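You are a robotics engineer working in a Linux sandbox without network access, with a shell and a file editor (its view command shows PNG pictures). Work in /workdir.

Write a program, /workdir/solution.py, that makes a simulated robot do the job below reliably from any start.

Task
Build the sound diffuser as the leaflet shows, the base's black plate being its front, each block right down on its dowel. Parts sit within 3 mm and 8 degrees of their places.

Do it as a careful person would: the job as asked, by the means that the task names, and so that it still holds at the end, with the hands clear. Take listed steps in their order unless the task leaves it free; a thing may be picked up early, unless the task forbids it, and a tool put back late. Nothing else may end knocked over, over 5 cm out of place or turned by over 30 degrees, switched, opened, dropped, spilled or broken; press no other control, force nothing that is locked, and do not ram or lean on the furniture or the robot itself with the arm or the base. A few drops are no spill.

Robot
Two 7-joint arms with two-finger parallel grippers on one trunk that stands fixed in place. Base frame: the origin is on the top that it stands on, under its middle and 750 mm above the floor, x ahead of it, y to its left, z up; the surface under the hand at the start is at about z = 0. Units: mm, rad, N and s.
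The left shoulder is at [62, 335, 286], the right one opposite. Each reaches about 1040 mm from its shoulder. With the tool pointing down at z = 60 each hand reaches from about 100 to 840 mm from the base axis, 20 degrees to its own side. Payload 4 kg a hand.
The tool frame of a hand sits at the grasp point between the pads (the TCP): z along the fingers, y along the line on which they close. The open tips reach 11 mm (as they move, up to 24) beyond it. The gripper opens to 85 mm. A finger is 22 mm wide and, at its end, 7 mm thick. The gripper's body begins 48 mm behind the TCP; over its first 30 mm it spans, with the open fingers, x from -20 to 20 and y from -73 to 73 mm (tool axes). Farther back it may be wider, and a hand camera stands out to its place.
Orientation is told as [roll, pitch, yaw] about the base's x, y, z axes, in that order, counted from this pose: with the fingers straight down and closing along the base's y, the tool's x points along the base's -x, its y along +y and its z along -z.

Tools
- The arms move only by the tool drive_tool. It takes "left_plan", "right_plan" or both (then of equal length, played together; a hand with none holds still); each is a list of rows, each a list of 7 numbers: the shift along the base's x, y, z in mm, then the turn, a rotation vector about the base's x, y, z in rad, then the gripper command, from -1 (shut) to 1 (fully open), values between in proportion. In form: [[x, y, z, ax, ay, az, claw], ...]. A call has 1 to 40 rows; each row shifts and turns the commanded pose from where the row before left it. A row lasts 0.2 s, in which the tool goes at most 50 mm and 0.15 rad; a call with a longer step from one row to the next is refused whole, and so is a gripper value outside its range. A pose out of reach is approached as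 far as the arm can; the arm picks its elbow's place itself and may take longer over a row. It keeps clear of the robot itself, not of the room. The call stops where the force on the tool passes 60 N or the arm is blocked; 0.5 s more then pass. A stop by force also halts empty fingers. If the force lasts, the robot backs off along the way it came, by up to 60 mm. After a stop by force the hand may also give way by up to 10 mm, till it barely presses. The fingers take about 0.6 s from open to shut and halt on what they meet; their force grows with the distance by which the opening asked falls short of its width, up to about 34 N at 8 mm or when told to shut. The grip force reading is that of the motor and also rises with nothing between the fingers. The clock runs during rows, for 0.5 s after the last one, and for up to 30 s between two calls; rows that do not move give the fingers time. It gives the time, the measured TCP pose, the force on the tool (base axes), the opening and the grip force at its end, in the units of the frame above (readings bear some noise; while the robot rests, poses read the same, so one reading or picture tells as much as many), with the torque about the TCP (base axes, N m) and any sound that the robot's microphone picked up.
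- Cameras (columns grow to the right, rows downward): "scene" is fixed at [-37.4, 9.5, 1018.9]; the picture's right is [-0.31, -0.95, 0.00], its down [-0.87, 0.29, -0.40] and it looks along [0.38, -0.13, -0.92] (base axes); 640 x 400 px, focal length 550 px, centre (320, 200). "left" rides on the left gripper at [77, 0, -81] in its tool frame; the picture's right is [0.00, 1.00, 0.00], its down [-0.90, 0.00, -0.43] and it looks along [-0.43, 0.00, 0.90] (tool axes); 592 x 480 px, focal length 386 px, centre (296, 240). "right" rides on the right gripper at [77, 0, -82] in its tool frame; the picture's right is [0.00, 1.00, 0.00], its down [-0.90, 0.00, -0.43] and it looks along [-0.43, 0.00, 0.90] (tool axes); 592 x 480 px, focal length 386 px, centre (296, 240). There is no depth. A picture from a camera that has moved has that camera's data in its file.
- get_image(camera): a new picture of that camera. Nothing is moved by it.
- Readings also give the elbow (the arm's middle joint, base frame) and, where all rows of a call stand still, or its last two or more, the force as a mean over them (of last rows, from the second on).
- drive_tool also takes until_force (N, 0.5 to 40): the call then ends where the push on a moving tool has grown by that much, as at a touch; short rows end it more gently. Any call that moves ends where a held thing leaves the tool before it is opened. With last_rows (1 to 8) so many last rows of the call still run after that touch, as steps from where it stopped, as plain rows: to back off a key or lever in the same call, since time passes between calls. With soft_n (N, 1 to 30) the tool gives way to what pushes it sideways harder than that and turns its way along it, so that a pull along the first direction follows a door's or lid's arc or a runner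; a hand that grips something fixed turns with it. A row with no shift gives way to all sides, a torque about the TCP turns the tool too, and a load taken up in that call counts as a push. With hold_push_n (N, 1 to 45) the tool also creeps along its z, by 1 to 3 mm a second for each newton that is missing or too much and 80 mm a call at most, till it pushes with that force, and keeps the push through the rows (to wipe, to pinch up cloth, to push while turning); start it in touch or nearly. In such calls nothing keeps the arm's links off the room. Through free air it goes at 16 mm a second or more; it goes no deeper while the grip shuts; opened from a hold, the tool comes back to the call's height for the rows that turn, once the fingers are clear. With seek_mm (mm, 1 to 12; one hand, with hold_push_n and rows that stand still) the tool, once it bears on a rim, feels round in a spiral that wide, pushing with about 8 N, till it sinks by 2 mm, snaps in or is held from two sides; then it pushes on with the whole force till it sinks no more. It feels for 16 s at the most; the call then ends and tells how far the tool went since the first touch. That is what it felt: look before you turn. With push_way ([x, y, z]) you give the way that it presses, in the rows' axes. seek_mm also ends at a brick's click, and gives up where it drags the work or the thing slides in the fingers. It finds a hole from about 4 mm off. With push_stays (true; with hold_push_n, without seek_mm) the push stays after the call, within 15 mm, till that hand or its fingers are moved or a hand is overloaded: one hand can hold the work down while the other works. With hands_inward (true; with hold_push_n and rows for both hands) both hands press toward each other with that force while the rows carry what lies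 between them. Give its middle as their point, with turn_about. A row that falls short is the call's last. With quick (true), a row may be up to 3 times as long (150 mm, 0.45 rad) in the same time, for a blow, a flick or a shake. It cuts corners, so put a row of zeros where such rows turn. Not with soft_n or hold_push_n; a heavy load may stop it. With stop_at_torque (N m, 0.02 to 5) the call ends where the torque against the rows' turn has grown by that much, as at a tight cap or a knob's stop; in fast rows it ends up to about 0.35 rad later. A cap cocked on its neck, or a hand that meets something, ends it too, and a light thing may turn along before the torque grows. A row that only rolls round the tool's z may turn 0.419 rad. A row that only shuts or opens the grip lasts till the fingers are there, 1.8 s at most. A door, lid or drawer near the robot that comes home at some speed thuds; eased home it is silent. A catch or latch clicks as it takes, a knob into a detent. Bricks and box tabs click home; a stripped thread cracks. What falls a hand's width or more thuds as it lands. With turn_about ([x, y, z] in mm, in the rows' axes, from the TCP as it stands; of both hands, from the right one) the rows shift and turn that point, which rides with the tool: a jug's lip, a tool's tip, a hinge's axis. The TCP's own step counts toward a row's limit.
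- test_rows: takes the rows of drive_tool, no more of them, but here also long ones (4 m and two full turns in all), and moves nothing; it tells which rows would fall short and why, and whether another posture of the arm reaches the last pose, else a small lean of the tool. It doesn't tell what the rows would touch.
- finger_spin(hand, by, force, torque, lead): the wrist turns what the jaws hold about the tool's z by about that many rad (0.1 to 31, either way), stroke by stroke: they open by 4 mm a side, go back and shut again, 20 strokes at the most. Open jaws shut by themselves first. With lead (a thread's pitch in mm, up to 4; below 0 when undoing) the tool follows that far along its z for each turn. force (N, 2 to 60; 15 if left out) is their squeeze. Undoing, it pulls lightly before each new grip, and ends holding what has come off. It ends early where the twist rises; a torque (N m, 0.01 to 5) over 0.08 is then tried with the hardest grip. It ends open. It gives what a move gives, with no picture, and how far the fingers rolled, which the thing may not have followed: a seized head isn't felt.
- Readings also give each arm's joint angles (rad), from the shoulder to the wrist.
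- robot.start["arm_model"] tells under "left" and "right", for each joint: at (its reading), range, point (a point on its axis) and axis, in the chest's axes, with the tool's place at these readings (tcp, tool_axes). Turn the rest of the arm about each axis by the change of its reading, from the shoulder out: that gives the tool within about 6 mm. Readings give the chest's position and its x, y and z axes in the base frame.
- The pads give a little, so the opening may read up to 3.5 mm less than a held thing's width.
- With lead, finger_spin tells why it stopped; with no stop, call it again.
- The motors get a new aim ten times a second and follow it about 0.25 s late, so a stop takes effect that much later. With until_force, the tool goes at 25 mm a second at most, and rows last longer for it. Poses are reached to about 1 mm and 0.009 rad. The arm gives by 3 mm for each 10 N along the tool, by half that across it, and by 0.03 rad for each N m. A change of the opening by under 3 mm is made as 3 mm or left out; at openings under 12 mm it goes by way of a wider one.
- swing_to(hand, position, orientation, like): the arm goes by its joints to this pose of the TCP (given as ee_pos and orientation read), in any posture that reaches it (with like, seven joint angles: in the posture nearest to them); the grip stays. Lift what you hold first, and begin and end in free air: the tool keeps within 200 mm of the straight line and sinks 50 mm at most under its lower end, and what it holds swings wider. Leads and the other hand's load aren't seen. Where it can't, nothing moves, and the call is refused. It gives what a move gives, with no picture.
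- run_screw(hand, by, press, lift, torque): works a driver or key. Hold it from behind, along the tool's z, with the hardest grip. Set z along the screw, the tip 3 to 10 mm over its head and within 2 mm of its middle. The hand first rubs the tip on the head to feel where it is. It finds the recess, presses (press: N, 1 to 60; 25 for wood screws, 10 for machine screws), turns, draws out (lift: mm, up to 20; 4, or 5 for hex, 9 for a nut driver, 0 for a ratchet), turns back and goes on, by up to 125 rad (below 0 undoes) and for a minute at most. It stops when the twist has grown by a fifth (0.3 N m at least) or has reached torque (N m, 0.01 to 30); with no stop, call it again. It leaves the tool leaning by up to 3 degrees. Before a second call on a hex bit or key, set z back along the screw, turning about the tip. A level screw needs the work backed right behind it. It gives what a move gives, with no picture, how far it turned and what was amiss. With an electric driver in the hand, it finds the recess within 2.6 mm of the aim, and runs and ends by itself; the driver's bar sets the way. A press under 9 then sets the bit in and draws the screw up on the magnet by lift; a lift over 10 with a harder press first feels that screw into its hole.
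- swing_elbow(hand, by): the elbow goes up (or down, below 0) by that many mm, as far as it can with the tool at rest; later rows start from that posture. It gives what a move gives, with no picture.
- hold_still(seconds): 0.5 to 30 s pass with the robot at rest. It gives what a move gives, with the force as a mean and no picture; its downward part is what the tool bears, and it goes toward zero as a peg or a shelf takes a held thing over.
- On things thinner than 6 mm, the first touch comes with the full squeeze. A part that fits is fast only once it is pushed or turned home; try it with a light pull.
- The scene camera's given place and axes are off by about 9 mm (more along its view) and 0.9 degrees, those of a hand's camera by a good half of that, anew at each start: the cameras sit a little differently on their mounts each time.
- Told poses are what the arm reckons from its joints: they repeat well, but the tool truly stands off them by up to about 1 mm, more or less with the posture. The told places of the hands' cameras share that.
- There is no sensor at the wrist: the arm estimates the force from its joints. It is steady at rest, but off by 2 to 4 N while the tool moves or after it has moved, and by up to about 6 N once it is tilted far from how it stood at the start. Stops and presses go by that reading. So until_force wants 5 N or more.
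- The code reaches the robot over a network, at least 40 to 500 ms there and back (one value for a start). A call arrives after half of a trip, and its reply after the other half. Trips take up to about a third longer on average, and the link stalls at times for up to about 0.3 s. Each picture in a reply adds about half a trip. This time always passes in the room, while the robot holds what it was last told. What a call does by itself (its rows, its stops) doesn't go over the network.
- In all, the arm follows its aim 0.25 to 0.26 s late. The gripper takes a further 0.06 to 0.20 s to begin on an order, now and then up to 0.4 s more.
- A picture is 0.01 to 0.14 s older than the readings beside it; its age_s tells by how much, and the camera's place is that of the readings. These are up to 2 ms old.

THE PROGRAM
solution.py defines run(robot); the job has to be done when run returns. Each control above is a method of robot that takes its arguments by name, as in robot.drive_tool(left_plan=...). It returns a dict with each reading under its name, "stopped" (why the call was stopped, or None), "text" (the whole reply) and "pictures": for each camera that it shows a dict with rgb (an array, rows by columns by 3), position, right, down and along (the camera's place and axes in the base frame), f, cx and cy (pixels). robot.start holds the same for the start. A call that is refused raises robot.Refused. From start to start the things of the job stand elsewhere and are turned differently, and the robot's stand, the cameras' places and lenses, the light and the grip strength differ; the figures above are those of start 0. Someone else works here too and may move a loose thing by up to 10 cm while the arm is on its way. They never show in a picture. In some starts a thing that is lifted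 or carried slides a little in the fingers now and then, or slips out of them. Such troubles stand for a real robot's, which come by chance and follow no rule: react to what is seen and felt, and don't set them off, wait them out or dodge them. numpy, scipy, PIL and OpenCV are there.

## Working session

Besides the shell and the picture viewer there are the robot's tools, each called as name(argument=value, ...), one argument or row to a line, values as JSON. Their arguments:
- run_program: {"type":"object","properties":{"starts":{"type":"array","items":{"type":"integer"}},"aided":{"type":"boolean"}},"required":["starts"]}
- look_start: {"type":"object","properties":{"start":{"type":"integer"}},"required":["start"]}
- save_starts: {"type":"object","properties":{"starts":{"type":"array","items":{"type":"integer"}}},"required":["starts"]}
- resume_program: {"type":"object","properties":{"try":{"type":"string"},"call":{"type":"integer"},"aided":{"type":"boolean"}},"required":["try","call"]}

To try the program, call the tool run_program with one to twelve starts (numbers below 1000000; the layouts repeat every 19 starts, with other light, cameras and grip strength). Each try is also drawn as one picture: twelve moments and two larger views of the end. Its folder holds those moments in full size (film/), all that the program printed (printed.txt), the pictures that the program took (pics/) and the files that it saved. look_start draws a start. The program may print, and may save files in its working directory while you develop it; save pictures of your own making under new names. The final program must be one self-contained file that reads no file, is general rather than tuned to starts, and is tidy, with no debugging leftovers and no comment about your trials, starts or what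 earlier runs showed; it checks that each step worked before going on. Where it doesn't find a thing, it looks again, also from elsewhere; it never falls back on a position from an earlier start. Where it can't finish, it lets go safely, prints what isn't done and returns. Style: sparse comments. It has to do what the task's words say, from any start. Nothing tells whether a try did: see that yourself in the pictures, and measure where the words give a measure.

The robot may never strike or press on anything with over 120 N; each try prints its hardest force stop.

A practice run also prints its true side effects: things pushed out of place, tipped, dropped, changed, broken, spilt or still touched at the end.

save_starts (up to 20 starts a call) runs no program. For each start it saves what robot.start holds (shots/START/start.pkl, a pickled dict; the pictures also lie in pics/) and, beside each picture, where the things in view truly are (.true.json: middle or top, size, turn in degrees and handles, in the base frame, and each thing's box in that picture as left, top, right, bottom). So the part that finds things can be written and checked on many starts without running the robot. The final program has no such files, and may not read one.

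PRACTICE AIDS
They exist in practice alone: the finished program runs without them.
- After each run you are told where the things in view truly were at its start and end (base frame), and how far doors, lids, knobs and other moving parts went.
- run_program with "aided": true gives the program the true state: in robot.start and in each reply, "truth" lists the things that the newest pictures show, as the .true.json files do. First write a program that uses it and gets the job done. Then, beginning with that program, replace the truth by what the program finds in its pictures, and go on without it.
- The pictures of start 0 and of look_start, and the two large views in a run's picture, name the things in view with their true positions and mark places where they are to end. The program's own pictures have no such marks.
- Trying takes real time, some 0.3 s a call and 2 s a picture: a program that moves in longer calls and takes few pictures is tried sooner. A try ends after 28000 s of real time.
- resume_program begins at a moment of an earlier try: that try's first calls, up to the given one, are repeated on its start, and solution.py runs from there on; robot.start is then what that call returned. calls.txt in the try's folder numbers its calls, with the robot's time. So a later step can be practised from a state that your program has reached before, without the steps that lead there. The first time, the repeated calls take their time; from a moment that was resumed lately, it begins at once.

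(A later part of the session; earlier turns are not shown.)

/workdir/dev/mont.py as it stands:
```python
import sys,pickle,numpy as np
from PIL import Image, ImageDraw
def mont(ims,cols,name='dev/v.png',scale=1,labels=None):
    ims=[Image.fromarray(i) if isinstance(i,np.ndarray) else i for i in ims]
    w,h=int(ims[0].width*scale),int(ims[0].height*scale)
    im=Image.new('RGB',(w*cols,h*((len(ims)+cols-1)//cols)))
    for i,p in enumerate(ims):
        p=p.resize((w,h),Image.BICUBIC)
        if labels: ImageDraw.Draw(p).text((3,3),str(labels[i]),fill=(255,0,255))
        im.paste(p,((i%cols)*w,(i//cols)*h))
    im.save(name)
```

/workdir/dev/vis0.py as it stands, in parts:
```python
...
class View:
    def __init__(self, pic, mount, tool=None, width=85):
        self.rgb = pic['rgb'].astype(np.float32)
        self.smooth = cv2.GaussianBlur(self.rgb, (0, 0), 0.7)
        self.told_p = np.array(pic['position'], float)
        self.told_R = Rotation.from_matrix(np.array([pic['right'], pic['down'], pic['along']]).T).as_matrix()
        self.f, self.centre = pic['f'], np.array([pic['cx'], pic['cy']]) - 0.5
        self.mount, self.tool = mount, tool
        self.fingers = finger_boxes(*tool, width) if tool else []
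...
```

View /workdir/dev/v.png

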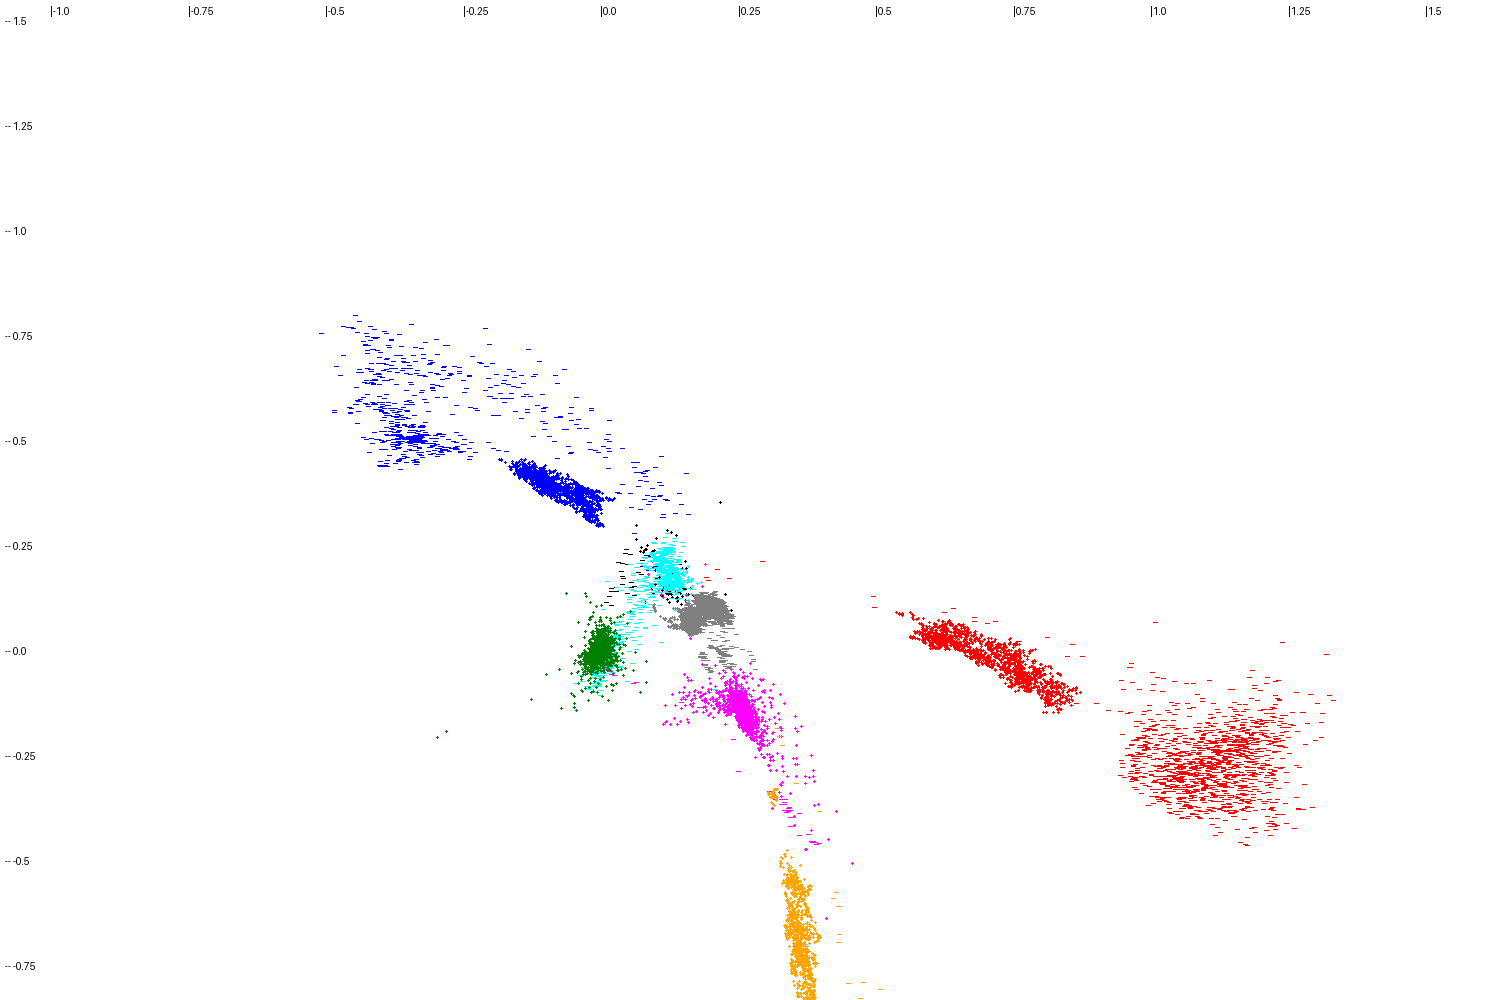

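```bash
cd /workdir; cat > dev/p1_vision.py <<'EOF'
"""Builds the sound diffuser: reads the leaflet, then sets each block down on its dowel."""
import itertools

import cv2
import numpy as np
from scipy.spatial.transform import Rotation

DEG = np.pi / 180
UP = np.array([0.0, 0.0, 1.0])
TOOL_DOWN = np.diag([-1.0, 1.0, -1.0])

# The parts, in mm. The base's x runs from its front to its back.
HEIGHTS = {"white": 32.0, "yellow": 56.0, "red": 80.0, "blue": 104.0}
SIDE, PITCH, ROWS, COLUMNS = 38.0, 40.0, 3, 4
BASE_HALF = np.array([74.0, 94.0, 17.0])
FLOOR_Z, RIM_Z, DOWEL_Z, TRAY_Z = 28.0, 34.0, 42.0, 4.0
CELLS = list(itertools.product(range(ROWS), range(COLUMNS)))

RNG = np.random.default_rng(0)


class Trouble(Exception):
    pass


# ---------------------------------------------------------------- geometry

def turn(vector):
    return Rotation.from_rotvec(vector).as_matrix()


def turn_of(matrix):
    return Rotation.from_matrix(matrix).as_rotvec()


def about_z(angle):
    return turn([0, 0, angle])


def norm(v):
    return np.linalg.norm(v, axis=-1)


def unit(v):
    return v / np.maximum(norm(v), 1e-9)[..., None]


def wrap(angle, period=2 * np.pi):
    return (angle + period / 2) % period - period / 2


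def ray_hits(origin, target, half):
    """Whether lines from origin to target cross a box; both are in the box's own axes."""
    way = target - origin
    way = np.where(np.abs(way) < 1e-9, 1e-9, way)
    a, b = (-half - origin) / way, (half - origin) / way
    enter, leave = np.minimum(a, b).max(-1), np.maximum(a, b).min(-1)
    return (enter < leave) & (enter < 1) & (leave > 0)


def skin(half, step):
    """Points all over a box's surface."""
    axes = [np.linspace(-h, h, int(np.ceil(2 * h / step)) + 1) for h in half]
    grid = np.stack(np.meshgrid(*axes), -1).reshape(-1, 3)
    return grid[(np.abs(grid) > np.asarray(half) - 1e-6).any(1)]


class Body:
    """A box with its middle p, axes R and half sizes."""

    def __init__(self, p, R, half, colour=None):
        self.p, self.R, self.half = np.array(p, float), np.array(R, float), np.array(half, float)
        self.colour = colour

    def at(self, p, R):
        return Body(p, R, self.half, self.colour)

    def world(self, points):
        return self.p + np.asarray(points) @ self.R.T

    def local(self, points):
        return (points - self.p) @ self.R

    def corners(self):
        return self.world(skin(self.half, 1e6))

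    def distance(self, points):
        beyond = np.abs(self.local(points)) - self.half
        return norm(np.maximum(beyond, 0)) + np.minimum(beyond.max(-1), 0)

    @property
    def top(self):
        return self.p[2] + np.abs(self.R[2]) @ self.half

    @property
    def yaw(self):
        return np.arctan2(self.R[1, 0], self.R[0, 0])

    @property
    def lean(self):
        return np.arccos(min(1.0, abs(self.R[2, 2])))


def block_half(colour):
    return np.array([SIDE, SIDE, HEIGHTS[colour]]) / 2


def seat(base, cell, colour):
    """The block as it sits on its dowel. Row 0 is the back one, column 0 the left one."""
    x, y = (1 - cell[0]) * PITCH, (1.5 - cell[1]) * PITCH
    z = FLOOR_Z + HEIGHTS[colour] / 2 - BASE_HALF[2]
    return Body(base.world([x, y, z]), base.R, block_half(colour), colour)


def tip_reach(width):
    """How far the finger tips stand beyond the TCP at this opening."""
    return np.sqrt(57.0 ** 2 - (width / 2 - 5.9) ** 2) - 32.7


def finger_parts(width):
    """Boxes (low corner, high corner) round both fingers, in the tool's axes."""
    tip, w = tip_reach(width), width / 2
    one = [((-11, w, tip - 38), (11, w + 8, tip)),
           ((-13, w + 6, tip - 50), (13, w + 15, tip - 19)),
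           ((-20, w - 6, tip - 58), (20, w + 24, tip - 43)),
           ((-20, 0, -100), (20, max(63, w + 31), tip - 57))]
    return [(np.multiply(lo, (1, s, 1)), np.multiply(hi, (1, s, 1))) for lo, hi in one for s in (-1, 1)]


def bodies_of(parts, p, R):
    return [Body(p + R @ (np.add(lo, hi) / 2), R, np.abs(np.subtract(hi, lo)) / 2) for lo, hi in parts]


# ---------------------------------------------------------------- pictures

class Lens:
    """What is known of one hand camera: how it sits off its told place, and how the table looks to it."""

    def __init__(self):
        self.mount = np.zeros(6)
        self.table = None


def rise(value, low, high):
    return np.clip((value - low) / (high - low), 0, 1)


class View:
    def __init__(self, picture, lens, tool, width):
        rgb = picture["rgb"].astype(np.float32)
        self.sharp = np.sqrt(cv2.GaussianBlur(rgb, (0, 0), 0.7) + 12) * 22
        self.size = np.array(rgb.shape[1::-1])
        self.f, self.centre = picture["f"], np.array([picture["cx"], picture["cy"]]) - 0.5
        self.told_p = np.array(picture["position"], float)
        axes = np.array([picture["right"], picture["down"], picture["along"]]).T
        self.told_R = Rotation.from_matrix(axes).as_matrix()
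        self.lens, self.tool = lens, tool
        self.fingers = bodies_of(finger_parts(width), *tool)
        self.free = ~self.cover(self.fingers, 2.0)
        self.sort_colours(np.log(cv2.GaussianBlur(rgb, (0, 0), 1.2) + 4))

    def sort_colours(self, log):
        """Rates each pixel for each colour, against the table's colour so that the cast drops out."""
        tone = np.dstack([log[..., 0] - log[..., 1], log[..., 2] - log[..., 1], log[..., 1]])
        some = tone[::4, ::4][self.free[::4, ::4]]
        table = np.median(some, 0) if self.lens.table is None else self.lens.table
        for _ in range(3):
            near = norm(some[:, :2] - table[:2]) < 0.06
            if near.mean() > 0.04:
                table = np.median(some[near], 0)
        if self.lens.table is None:
            self.lens.table = table
        self.tone = (tone - table).astype(np.float32)
        r, b, light = self.tone.transpose(2, 0, 1)
        red = rise(r + 0.45 * b, 0.3, 0.42) * rise(r, 0.36, 0.48)
        warm = rise(r, 0.07, 0.13) * (1 - red)
        yellow = rise(-b - 0.15 * np.maximum(0.3 - light, 0), 0.26, 0.38)
        pale = rise(b - 0.3 * r, -0.11, -0.05)
        grey = rise(b - r, -0.06, 0.0) * rise(-light, -0.35, -0.1)
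        self.shade = {
            "red": red,
            "blue": rise(b - r, 0.2, 0.32) * rise(b, 0.18, 0.28),
            "yellow": warm * yellow * rise(r, 0.18, 0.26),
            "wood": warm * (1 - yellow) * (1 - pale) * rise(light, -0.9, -0.6),
            "white": warm * pale * (1 - grey) * rise(light, -0.8, -0.5) * rise(-r, -0.36, -0.28),
        }

    @property
    def p(self):
        return self.told_p + self.told_R @ self.lens.mount[:3]

    @property
    def R(self):
        return self.told_R @ turn(self.lens.mount[3:])

    def project(self, points):
        q = (points - self.p) @ self.R
        return self.centre + self.f * q[..., :2] / np.maximum(q[..., 2:], 1.0)

    def on_level(self, pixels, z):
        ray = np.c_[(pixels - self.centre) / self.f, np.ones(len(pixels))] @ self.R.T
        return self.p + ray * ((z - self.p[2]) / np.minimum(ray[:, 2], -0.05))[:, None]

    def cover(self, bodies, grow=0.0):
        mask = np.zeros(self.size[::-1], np.uint8)
        for body in bodies:
            outline = np.clip(self.project(body.world(skin(body.half + grow, 1e6))), -5000, 5000)
            cv2.fillConvexPoly(mask, cv2.convexHull(np.round(outline).astype(np.int32)), 1)
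        return mask > 0

    def sees(self, points, others=(), grow=1.0):
        pixels = self.project(points)
        seen = ((pixels > 3) & (pixels < self.size - 4)).all(-1)
        for body in [*self.fingers, *others]:
            seen &= ~ray_hits(body.local(self.p), body.local(points), body.half + grow)
        return seen


def sample(image, pixels):
    rows = pixels.astype(np.float32).reshape(len(pixels), -1, 2)
    return cv2.remap(image, rows, None, cv2.INTER_LINEAR).reshape(pixels.shape[:-1] + image.shape[2:])


# ---------------------------------------------------------------- rough poses from colours

def colour_maps(view, colour, others):
    """Evidence from -1 to 1 that a pixel lies within, and outside, a thing of this colour."""
    mine = view.shade[colour]
    blocks = sum(view.shade[c] for c in HEIGHTS if c not in (colour, "white"))
    blocks = blocks + view.shade["white"] * view.cover([o for o in others if o.colour == "white"], 2)
    known = view.free & ~view.cover([o for o in others if o.colour == colour], 1.5)
    within = np.minimum(2 * mine - 1 + blocks, 1) * known
    outside = (1 - 2 * mine) * known
    return [cv2.GaussianBlur(m.astype(np.float32), (0, 0), 1.5) for m in (within, outside)]


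def colour_search(views, body, p, R, spread, others, axes=np.eye(3), rounds=5):
    """Improves a crowd of poses until the box's outline matches the colour; spread is along axes."""
    maps = [colour_maps(view, body.colour, others) for view in views]
    step = body.half.min() * 1.3 if body.colour != "wood" else 35
    inner = skin(body.half - 2.5, step)
    outer = skin(body.half + 2.5, step * 0.8)
    outer = outer[(np.abs(outer) > body.half + 2.4).sum(1) > 1]
    for k in range(rounds + 1):
        score = np.zeros(len(p))
        Rt = R.transpose(0, 2, 1)
        inner_points, outer_points = p[:, None] + inner @ Rt, p[:, None] + outer @ Rt
        for view, (within, outside) in zip(views, maps):
            ring = ~ray_hits((view.p - p)[:, None] @ R, outer, body.half + 1)
            clear = (sample(outside, view.project(outer_points)) * ring).sum(1) / np.maximum(ring.sum(1), 1)
            filled = sample(within, view.project(inner_points)).mean(1)
            score += np.where(filled > 0, filled * (1 + clear) / 2, filled)
        best = np.argsort(-score)[:12]
        if k == rounds:
            return body.at(p[best[0]], R[best[0]]), score[best[0]]
        parents = np.repeat(best, 25)
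        nudge = RNG.normal(size=(len(parents), 6)) * spread * 0.6 ** k
        nudge[::25] = 0
        p, R = p[parents] + nudge[:, :3] @ axes.T, turn(nudge[:, 3:] @ axes.T) @ R[parents]


def search_near(views, body, spread, others, axes=np.eye(3)):
    nudge = RNG.normal(size=(900, 6)) * spread * RNG.uniform(0.1, 1.3, (900, 1))
    p, R = body.p + nudge[:, :3] @ axes.T, turn(nudge[:, 3:] @ axes.T) @ body.R
    return colour_search(views, body, p, R, spread * 0.3, others, axes)[0]


# ---------------------------------------------------------------- exact poses from edges

def edge_points(start, end, face_a, face_b, depth_a, depth_b):
    """Rows of: point, direction, the normals of both faces that meet there, and their depths."""
    start, end = np.array(start, float), np.array(end, float)
    count = max(1, int(norm(end - start) / 4.5) - 1)
    return [np.r_[start + (end - start) * (i + 1) / (count + 1), unit(end - start), face_a, face_b, depth_a, depth_b]
            for i in range(count)]


def block_edges(half):
    rows, eye = [], np.eye(3)
    for along, a, b in ((0, 1, 2), (1, 2, 0), (2, 0, 1)):
        for sa, sb in itertools.product((-1, 1), repeat=2):
            middle = (eye[a] * sa + eye[b] * sb) * (half - 0.15)
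            rows += edge_points(middle - eye[along] * half, middle + eye[along] * half,
                                eye[a] * sa, eye[b] * sb, 2 * half[b], 2 * half[a])
    return np.array(rows)


def base_edges():
    x, y, z = BASE_HALF
    ix, iy, plate = x - 11.7, y - 11.7, 45.0
    rows = edge_points((x, -y, z), (x, y, z), UP, (1, 0, 0), 12, 34)
    rows += edge_points((ix, -iy, z), (ix, iy, z), UP, (-1, 0, 0), 12, 6)
    rows += edge_points((-x - 1.6, -plate, z + 1), (-x - 1.6, plate, z + 1), UP, (-1, 0, 0), 12, 30)
    rows += edge_points((-x + 10.8, -plate, z + 1), (-x + 10.8, plate, z + 1), UP, (1, 0, 0), 12, 1)
    for s in (-1, 1):
        rows += edge_points((-x, s * y, z), (x, s * y, z), UP, (0, s, 0), 12, 34)
        rows += edge_points((-ix, s * iy, z), (ix, s * iy, z), UP, (0, -s, 0), 12, 6)
        rows += edge_points((-x, s * plate, z), (-x, s * y, z), UP, (-1, 0, 0), 12, 34)
        rows += edge_points((-ix, s * plate, z), (-ix, s * iy, z), UP, (1, 0, 0), 12, 6)
    return np.array(rows)


EDGES = {"wood": base_edges(), **{colour: block_edges(block_half(colour)) for colour in HEIGHTS}}


class Marks:
    """Where one view shows a body's edges, looked for within reach (mm) of where they are expected."""

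    def __init__(self, view, body, others, reach):
        edges = EDGES[body.colour]
        eye = body.local(view.p) - edges[:, :3]
        scale = view.f / norm(eye)
        widths = np.stack([(unit(eye) * edges[:, 6 + 3 * i:9 + 3 * i]).sum(1) * edges[:, 12 + i] for i in (0, 1)]) * scale
        keep = (widths.max(0) > 1) & view.sees(body.world(edges[:, :3]), others, 1.5)
        self.view, self.points = view, edges[keep, :3]
        self.weight = np.where(((widths > 0.3) & (widths < 4)).any(0), 0.25, 1.0)[keep]
        self.pixels, self.normal, self.strength = np.zeros((0, 2)), np.zeros((0, 2)), np.zeros(0)
        if keep.any():
            self.look(body, edges[keep, 3:6], np.maximum(reach * scale[keep], 1.5))

    def look(self, body, direction, reach):
        pixels = self.view.project(body.world(self.points))
        along = unit(self.view.project(body.world(self.points + direction)) - pixels)
        self.normal = along[:, ::-1] * [1, -1]
        steps = np.arange(-np.ceil(reach.max()) - 2, np.ceil(reach.max()) + 2.1, 0.5)
        grid = (pixels[:, None, None] + steps[:, None, None] * self.normal[:, None, None]
                + np.linspace(-3, 3, 5)[:, None] * along[:, None, None])
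        profile = sample(self.view.sharp, np.clip(grid, 0, self.view.size - 1)).mean(2)
        slope, steps = norm(profile[:, 3:] - profile[:, :-3]) / 1.5, (steps[3:] + steps[:-3]) / 2
        before, here, after = slope[:, :-2], slope[:, 1:-1], slope[:, 2:]
        off = steps[1:-1] / reach[:, None]
        merit = np.sqrt(here) * np.exp(-0.6 * off ** 2) * ((here >= before) & (here > after) & (np.abs(off) < 1.2))
        pick = np.arange(len(pixels)), merit.argmax(1)
        shift = 0.25 * (before - after)[pick] / np.minimum((before - 2 * here + after)[pick], -1e-6)
        self.pixels = pixels + (steps[1:-1][pick[1]] + np.clip(shift, -0.25, 0.25))[:, None] * self.normal
        self.strength = here[pick] * (merit[pick] > 0)

    def misses(self, body):
        return ((self.pixels - self.view.project(body.world(self.points))) * self.normal).sum(1)


def solve(marks, body, start, spread, axes, tolerance, lens=None):
    """Robust least squares for the body's pose, held near start by spread; with a lens, for its mount too."""
    mount_spread = np.array([4, 4, 7, 0.008, 0.008, 0.008]) if lens else np.full(6, 1e-9)
    spread = np.r_[np.maximum(spread, 1e-9), mount_spread]
    for _ in range(5):
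        rows, misses, weights = [], [], []
        for m in marks:
            view, points = m.view, body.world(m.points)
            q = (points - view.p) @ view.R
            slope = np.c_[m.normal, -(m.normal * q[:, :2]).sum(1) / q[:, 2]] * view.f / q[:, 2:]
            pull = slope @ view.R.T
            rows.append(np.c_[pull @ axes, np.cross(points - body.p, pull) @ axes, -slope, np.cross(slope, q)])
            misses.append(m.misses(body))
            weights.append(m.weight * rise(m.strength, 1.0, 6.0) / (1 + (misses[-1] / tolerance) ** 2) ** 2)
        rows, misses, weights = np.vstack(rows) * spread, np.concatenate(misses), np.concatenate(weights)
        gone = np.r_[(body.p - start.p) @ axes, turn_of(body.R @ start.R.T) @ axes, lens.mount if lens else np.zeros(6)]
        weighted = rows.T * weights
        step = np.linalg.solve(weighted @ rows + np.eye(12), weighted @ misses - gone / spread) * spread
        body = body.at(body.p + axes @ step[:3], turn(axes @ step[3:6]) @ body.R)
        if lens:
            lens.mount += step[6:]
    return body


def edge_fit(views, body, spread, others, axes=np.eye(3), reach=3.0):
    """The body's pose fitted to its edges, and the share of them that the pictures bear out."""
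    start = body
    for k, tolerance in enumerate((6.0, 3.0, 1.8, 1.2)):
        marks = [Marks(view, body, others, reach * 0.6 ** k) for view in views]
        body = solve(marks, body, start, spread, axes, tolerance)
    met = np.concatenate([(np.abs(m.misses(body)) < 1.2) & (m.strength > 2.0) for m in marks])
    weight = np.concatenate([m.weight for m in marks])
    return body, (met * weight).sum() / max(weight.sum(), 12), marks


def colour_share(views, body, others):
    """The share of the body's visible surface that shows its colour."""
    points = skin(body.half, 6.0)
    points = points[(np.abs(points) > body.half - 1).sum(1) == 1]
    normals = np.sign(points) * (np.abs(points) > body.half - 1)
    found = [np.zeros(0)]
    for view in views:
        seen = ((unit(body.local(view.p) - points) * normals).sum(1) > 0.2) & view.sees(body.world(points), others)
        if seen.any():
            found.append(sample(view.shade[body.colour], view.project(body.world(points[seen]))[None])[0])
    found = np.concatenate(found)
    return found.sum() / max(len(found), 8)


def spread_of(shift=0.0, height=0.0, lean=0.0, yaw=0.0):
    return np.array([shift, shift, height, lean * DEG, lean * DEG, yaw * DEG])


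# ---------------------------------------------------------------- finding things

def patches(view, colour, others, least):
    """Pixels of each patch of this colour that no known thing explains; least is an area in mm2."""
    mask = (view.shade[colour] > 0.5) & view.free & ~view.cover([o for o in others if o.colour == colour], 3)
    mask = cv2.morphologyEx(mask.astype(np.uint8), cv2.MORPH_OPEN, np.ones((5, 5), np.uint8))
    count, labels, stats, middles = cv2.connectedComponentsWithStats(mask)
    for i in 1 + np.argsort(norm(middles[1:] - view.centre)):
        middle = view.on_level(middles[i:i + 1], 40)[0]
        area = stats[i, cv2.CC_STAT_AREA] * (((middle - view.p) @ view.R[:, 2]) / view.f) ** 2
        if area > least and 40 < middle[0] < 720 and abs(middle[1]) < 640:
            yield np.argwhere(labels == i)[:, ::-1], area


def find_base(view, others=()):
    """The base as one view shows it, with the marks of its edges."""
    for pixels, _ in sorted(patches(view, "wood", [], 1200), key=lambda patch: -patch[1])[:3]:
        p = view.on_level(pixels[RNG.integers(len(pixels), size=1500)], RIM_Z)
        p += (p.mean(0) - p) * RNG.uniform(0, 1, (len(p), 1)) + RNG.normal(size=p.shape) * [15, 15, 0]
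        p[:, 2] = BASE_HALF[2]
        R = turn(RNG.uniform(0, np.pi, (len(p), 1)) * UP)
        shape = Body(p[0], R[0], BASE_HALF, "wood")
        rough, _ = colour_search([view], shape, p, R, spread_of(10, 5, 0, 8), others, rounds=6)
        plates = [rough.world([[s * 69, y, BASE_HALF[2]] for y in range(-36, 37, 8)]) for s in (-1, 1)]
        dark = [(sample(view.tone, view.project(q)[None])[0, :, 2] < -0.4) & view.sees(q) for q in plates]
        if max(dark[0].mean(), dark[1].mean()) < 0.4:
            continue
        if dark[1].mean() > dark[0].mean():
            rough.R = about_z(np.pi) @ rough.R
        base, support, marks = edge_fit([view], rough, spread_of(5, 6, 0.7, 3), others, reach=5)
        if support > 0.65 and len(marks[0].points) > 60:
            return base, marks[0]
    return None


def find_standing(views, colour, others, wanted):
    """Up to so many upright blocks of this colour, apart from the known things."""
    found, shape = [], Body(np.zeros(3), np.eye(3), block_half(colour), colour)
    for view in views:
        tried = []
        while len(found) < wanted:
            known = [*others, *found]
            fresh = [pixels for pixels, area in patches(view, colour, known, 750)
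                     if area < 30000 and not any(np.array_equal(pixels[0], t) for t in tried)]
            if not fresh:
                break
            p = view.on_level(fresh[0][RNG.integers(len(fresh[0]), size=500)], TRAY_Z + shape.half[2])
            R = turn(RNG.uniform(0, np.pi / 2, (len(p), 1)) * UP)
            near = [v for v in views if v.sees(p[:40]).mean() > 0.5] or [view]
            block, score = colour_search(near, shape, p, R, spread_of(4, 1, 0, 12), known)
            support = 0
            if score > 0.3:
                block, support, _ = edge_fit(near, block, spread_of(3, 2, 0.3, 6), known)
            if support > 0.6 and colour_share(near, block, known) > 0.6 and abs(block.top - 2 * block.half[2] - 2) < 7:
                found.append(block)
            else:
                tried.append(fresh[0][0])
    return found


def read_leaflet(view):
    """The colour of each cell in the leaflet's picture from above, or None."""
    r, b, _ = view.tone.transpose(2, 0, 1)
    ink = ((r > 0.14) & (r - b > 0.42) | (view.shade["blue"] > 0.5)) & view.free
    ink = cv2.morphologyEx(ink.astype(np.uint8), cv2.MORPH_CLOSE, np.ones((3, 3), np.uint8))
    x, y = BASE_HALF[:2]
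    frame = np.float32([[x, y], [x, -y], [-x, -y], [-x, y]])
    patch = np.stack(np.meshgrid(*[np.linspace(-11, 11, 6)] * 2), -1).reshape(-1, 2)
    for contour in cv2.findContours(ink, cv2.RETR_EXTERNAL, cv2.CHAIN_APPROX_NONE)[0]:
        hull = cv2.convexHull(contour)
        if cv2.contourArea(hull) < 3000 or len(hull) < 5:
            continue
        quad = cv2.approxPolyN(hull, 4).reshape(4, 2).astype(np.float32)
        if cv2.contourArea(hull) < 0.94 * cv2.contourArea(quad):
            continue
        if cv2.contourArea(quad, oriented=True) < 0:
            quad = quad[::-1]
        for k in range(4):
            warp = cv2.getPerspectiveTransform(frame, np.roll(quad, k, 0))

            def tones(points):
                return sample(view.tone, cv2.perspectiveTransform(np.float32(points)[None], warp))[0]

            plate = [np.median(tones([[s * 69, v] for v in range(-35, 36, 7)])[:, 2]) for s in (-1, 1)]
            if plate[0] > plate[1] - 0.6:
                continue
            cells = {cell: tones(patch + [(1 - cell[0]) * PITCH, (1.5 - cell[1]) * PITCH]) for cell in CELLS}
            if max(np.std(t, 0).max() for t in cells.values()) > 0.12:
                continue
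            plan = {cell: printed_colour(*np.median(t, 0)[:2]) for cell, t in cells.items()}
            if all(list(plan.values()).count(colour) == len(CELLS) // len(HEIGHTS) for colour in HEIGHTS):
                return plan
    return None


def printed_colour(r, b):
    if b - r > 0.22:
        return "blue"
    if r + 0.45 * b > 0.45:
        return "red"
    return "yellow" if b < -0.4 else "white"

EOF
cat > dev/t1.py <<'EOF'
import sys,pickle,time; sys.path.insert(0,'dev')
from p1_vision import *
from mont import mont
def tool_of(reply, hand):
    return np.array(reply[hand + '_ee_pos']), Rotation.from_euler('xyz', reply[hand + '_orientation']).as_matrix() @ TOOL_DOWN
for s in range(12):
  t0=time.process_time()
  L=pickle.load(open(f'runs/006_start{s}/log.pkl','rb'))
  th={(t['name'],tuple(t['centre'])):t for l in L for t in l[2]['truth']}.values()
  T0=[t for t in th if t['name']=='diffuser base'][0]
  lens={'left':Lens(),'right':Lens()}
  L=L[1:]+L[:1]
  V=[(l[0],l[1],View(l[2]['pictures'][l[0]],lens[l[0]],tool_of(l[3],l[0]),85)) for l in L]
  plan=read_leaflet(V[-1][2])
  print(s,plan and ''.join(plan[c][0] for c in CELLS),[int(read_leaflet(v) is not None) for h,t,v in V])
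  for h in lens:
    F=[find_base(v) for hh,t,v in V if hh==h and t!='leaf']
    ok=[int(f is not None) for f in F]; F=[f for f in F if f]
    b=F[-1][0]; b=b.at([*b.p[:2],17],about_z(b.yaw)); st=b
    for tol in (50,15,5,2): b=solve([f[1] for f in F],b,st,spread_of(20,0.3,0.03,10),np.eye(3),tol,lens[h])
    print('  ',h,ok,np.round(b.world([-.8,0,0])[:2]-T0['centre'][:2],1),np.round(b.yaw/DEG-90-T0['yaw'],1),np.round(lens[h].mount[:3],1),np.round(lens[h].mount[3:]/DEG,2),[round(float(np.median(np.abs(f[1].misses(b)))),2) for f in F])
  known=[b]; S=[v for h,t,v in V if t=='survey']
  for c in list(HEIGHTS)[::-1]: known+=find_standing(S,c,known,3)
  E=[]
  for k in known[1:]:
    t=min([t for t in th if t['name']==k.colour+' block'],key=lambda t:norm(k.p-t['centre']))
    E.append([*(k.p-t['centre']),wrap(k.yaw/DEG-t['yaw'],90)])
  print('  blocks',len(E),np.round(np.abs(E).max(0),1),np.round(np.mean(E,0),1),'time',round(time.process_time()-t0,1))
EOF
python3 dev/t1.py
```

```text
0 byrwwrbyybwr [0, 0, 0, 0, 0, 0, 0, 0, 0, 0, 1]
   left [1, 0, 0, 1, 1, 1] [-0.1  1. ] -0.2 [-0.4  2.  -0.3] [ 0.21 -0.15 -0.41] [0.23, 0.27, 0.19, 0.23]
   right [0, 1, 1, 1] [-0.3  1. ] -0.3 [-3.3  3.9  5.5] [ 0.06 -0.05 -0.17] [0.13, 0.1, 0.08]
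  blocks 12 [0.9 1.1 2.  0.8] [-0.4  0.6  0.8  0.3] time 3.5
1 byrwwrbyybwr [0, 0, 0, 0, 0, 0, 0, 0, 0, 0, 1]
   left [1, 0, 0, 1, 1, 1] [-0.4 -1.2] -0.2 [ 4.9 -2.1 -1.8] [-0.16 -0.32 -0.  ] [0.13, 0.18, 0.17, 0.12]
   right [0, 1, 1, 1] [-0.  -0.6] -0.1 [1.6 1.2 0. ] [-0.08  0.04  0.04] [0.19, 0.16, 0.13]
  blocks 12 [0.4 1.8 1.5 0.9] [-0.1 -1.3  0.7 -0.2] time 2.9
2 byrwwrbyybwr [1, 0, 0, 0, 0, 0, 0, 1, 0, 0, 1]
   left [1, 0, 0, 1, 1, 1] [0.6 0.2] 0.1 [-3.7 -0.5  2.5] [ 0.05 -0.33  0.24] [0.13, 0.17, 0.11, 0.16]
   right [0, 1, 1, 1] [-0.1  0.8] -0.1 [-0.4 -2.2 -1.8] [0.33 0.36 0.14] [0.21, 0.11, 0.15]
  blocks 12 [1.1 0.9 2.5 1.1] [0.2 0.5 0.5 0.3] time 3.3
3 byrwwrbyybwr [1, 0, 0, 0, 0, 0, 0, 1, 0, 0, 1]
   left [1, 1, 0, 1, 1, 1] [ 0.9 -0.4] -0.1 [4.4 2.2 6.7] [-0.33  0.04 -0.37] [0.25, 0.25, 0.25, 0.22, 0.23]
   right [0, 1, 1, 1] [ 0.1 -0.3] 0.1 [-2.7  2.1 -3.3] [-0.43 -0.26 -0.24] [0.25, 0.22, 0.24]
  blocks 12 [1.6 1.2 2.5 0.9] [ 0.8 -0.7  1.5  0. ] time 3.0
4 byrwwrbyybwr [0, 0, 0, 0, 0, 0, 0, 1, 0, 0, 1]
   left [1, 0, 0, 1, 1, 1] [-0.8  0.9] -0.1 [-0.1 -3.2  4.2] [-0.   -0.2  -0.11] [0.14, 0.2, 0.2, 0.17]
   right [0, 1, 1, 1] [0.2 0.1] 0.2 [-1.8 -2.1 -9.9] [-0.08  0.48  0.27] [0.13, 0.12, 0.13]
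  blocks 12 [0.5 1.  1.4 1.1] [0.  0.1 0.1 0. ] time 4.7
5 byrwwrbyybwr [1, 0, 0, 0, 0, 0, 0, 0, 0, 0, 1]
   left [1, 1, 0, 1, 1, 1] [-0. -1.] -0.6 [ -1.2  -0.2 -15.9] [0.33 0.01 0.15] [0.17, 0.17, 0.14, 0.12, 0.14]
   right [0, 1, 1, 1] [ 0.1 -0.6] -0.4 [-3.   4.1 -4.5] [-0.13 -0.55  0.06] [0.19, 0.15, 0.15]
  blocks 12 [0.5 1.3 3.  1.6] [ 0.2 -0.7  0.9  0.1] time 4.1
6 byrwwrbyybwr [0, 0, 0, 0, 0, 0, 0, 0, 0, 0, 1]
   left [1, 0, 0, 1, 1, 1] [-0.6  0.1] -0.7 [-2.2 -3.1 -1.7] [-0.22  0.53  0.19] [0.08, 0.16, 0.12, 0.16]
   right [0, 1, 1, 1] [-0.7  0.2] -0.4 [0.5 2.  4.6] [-0.36 -0.38  0.  ] [0.11, 0.13, 0.1]
  blocks 12 [1.5 0.6 1.6 0.8] [-0.4  0.1  0.7  0. ] time 2.8
7 None [0, 0, 0, 0, 0, 0, 0, 0, 0, 0, 0]
   left [1, 0, 0, 1, 1, 1] [0.4 0.6] 0.4 [ 6.1 -0.2  2.1] [ 0.16 -0.12 -0.2 ] [0.28, 0.29, 0.31, 0.31]
   right [0, 1, 1, 1] [ 0.8 -0. ] 0.3 [2.  0.9 0.2] [ 0.18 -0.25  0.01] [0.22, 0.23, 0.18]
  blocks 12 [0.7 0.5 2.5 1.5] [ 0.2  0.   1.3 -0.1] time 3.6
8 byrwwrbyybwr [0, 0, 0, 0, 0, 0, 0, 0, 0, 0, 1]
   left [1, 1, 0, 1, 1, 1] [ 1.  -1.2] 0.1 [ -4.4   4.  -11. ] [ 0.46 -0.06 -0.21] [0.16, 0.18, 0.17, 0.13, 0.17]
   right [0, 1, 1, 1] [ 0.4 -0.9] 0.5 [ 0.4 -3.8 -4. ] [ 0.28  0.24 -0.26] [0.2, 0.25, 0.17]
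  blocks 12 [1.5 2.  3.6 0.7] [ 0.8 -0.8  2.  -0. ] time 3.7
9 byrwwrbyybwr [0, 0, 0, 0, 0, 0, 0, 0, 0, 0, 1]
   left [1, 1, 0, 1, 1, 1] [ 0.5 -0.3] 0.1 [-1.6  1.1 -2.3] [ 0.06  0.02 -0.58] [0.18, 0.22, 0.35, 0.23, 0.33]
   right [0, 1, 1, 1] [ 0.4 -0.1] 0.6 [-1.4 -5.9  1.8] [-0.44  0.53 -0.67] [0.31, 0.31, 0.32]
  blocks 12 [1.2 1.2 2.1 1.2] [ 0.7 -0.6  0.9  0.6] time 3.7
10 byrwwrbyybwr [1, 0, 0, 0, 0, 0, 0, 1, 0, 0, 1]
   left [1, 1, 0, 0, 1, 1] [-0.4  1.5] 0.2 [ 1.2 -6.9  1.1] [ 0.26 -0.45 -0.17] [0.14, 0.15, 0.17, 0.19]
   right [0, 1, 1, 1] [0.  0.6] 0.6 [ 0.1 -7.4 -4.1] [ 0.05 -0.01 -0.25] [0.1, 0.15, 0.12]
  blocks 12 [5.  1.6 1.5 1.1] [-0.8  1.   0.7  0.3] time 3.2
11 byrwwrbyybwr [0, 0, 0, 0, 0, 0, 0, 0, 0, 0, 1]
   left [1, 0, 0, 1, 1, 1] [-0.3 -0.2] 0.0 [ 4.3 -0.4 -4.4] [-0.43  0.15  0.09] [0.18, 0.1, 0.17, 0.15]
   right [0, 1, 1, 1] [-0.4  0.3] -0.0 [ 5.8  0.5 -0.4] [ 0.43 -0.63  0.45] [0.17, 0.2, 0.23]
  blocks 12 [1.  0.4 2.4 0.8] [-0.7  0.1  1.   0. ] time 2.9
```

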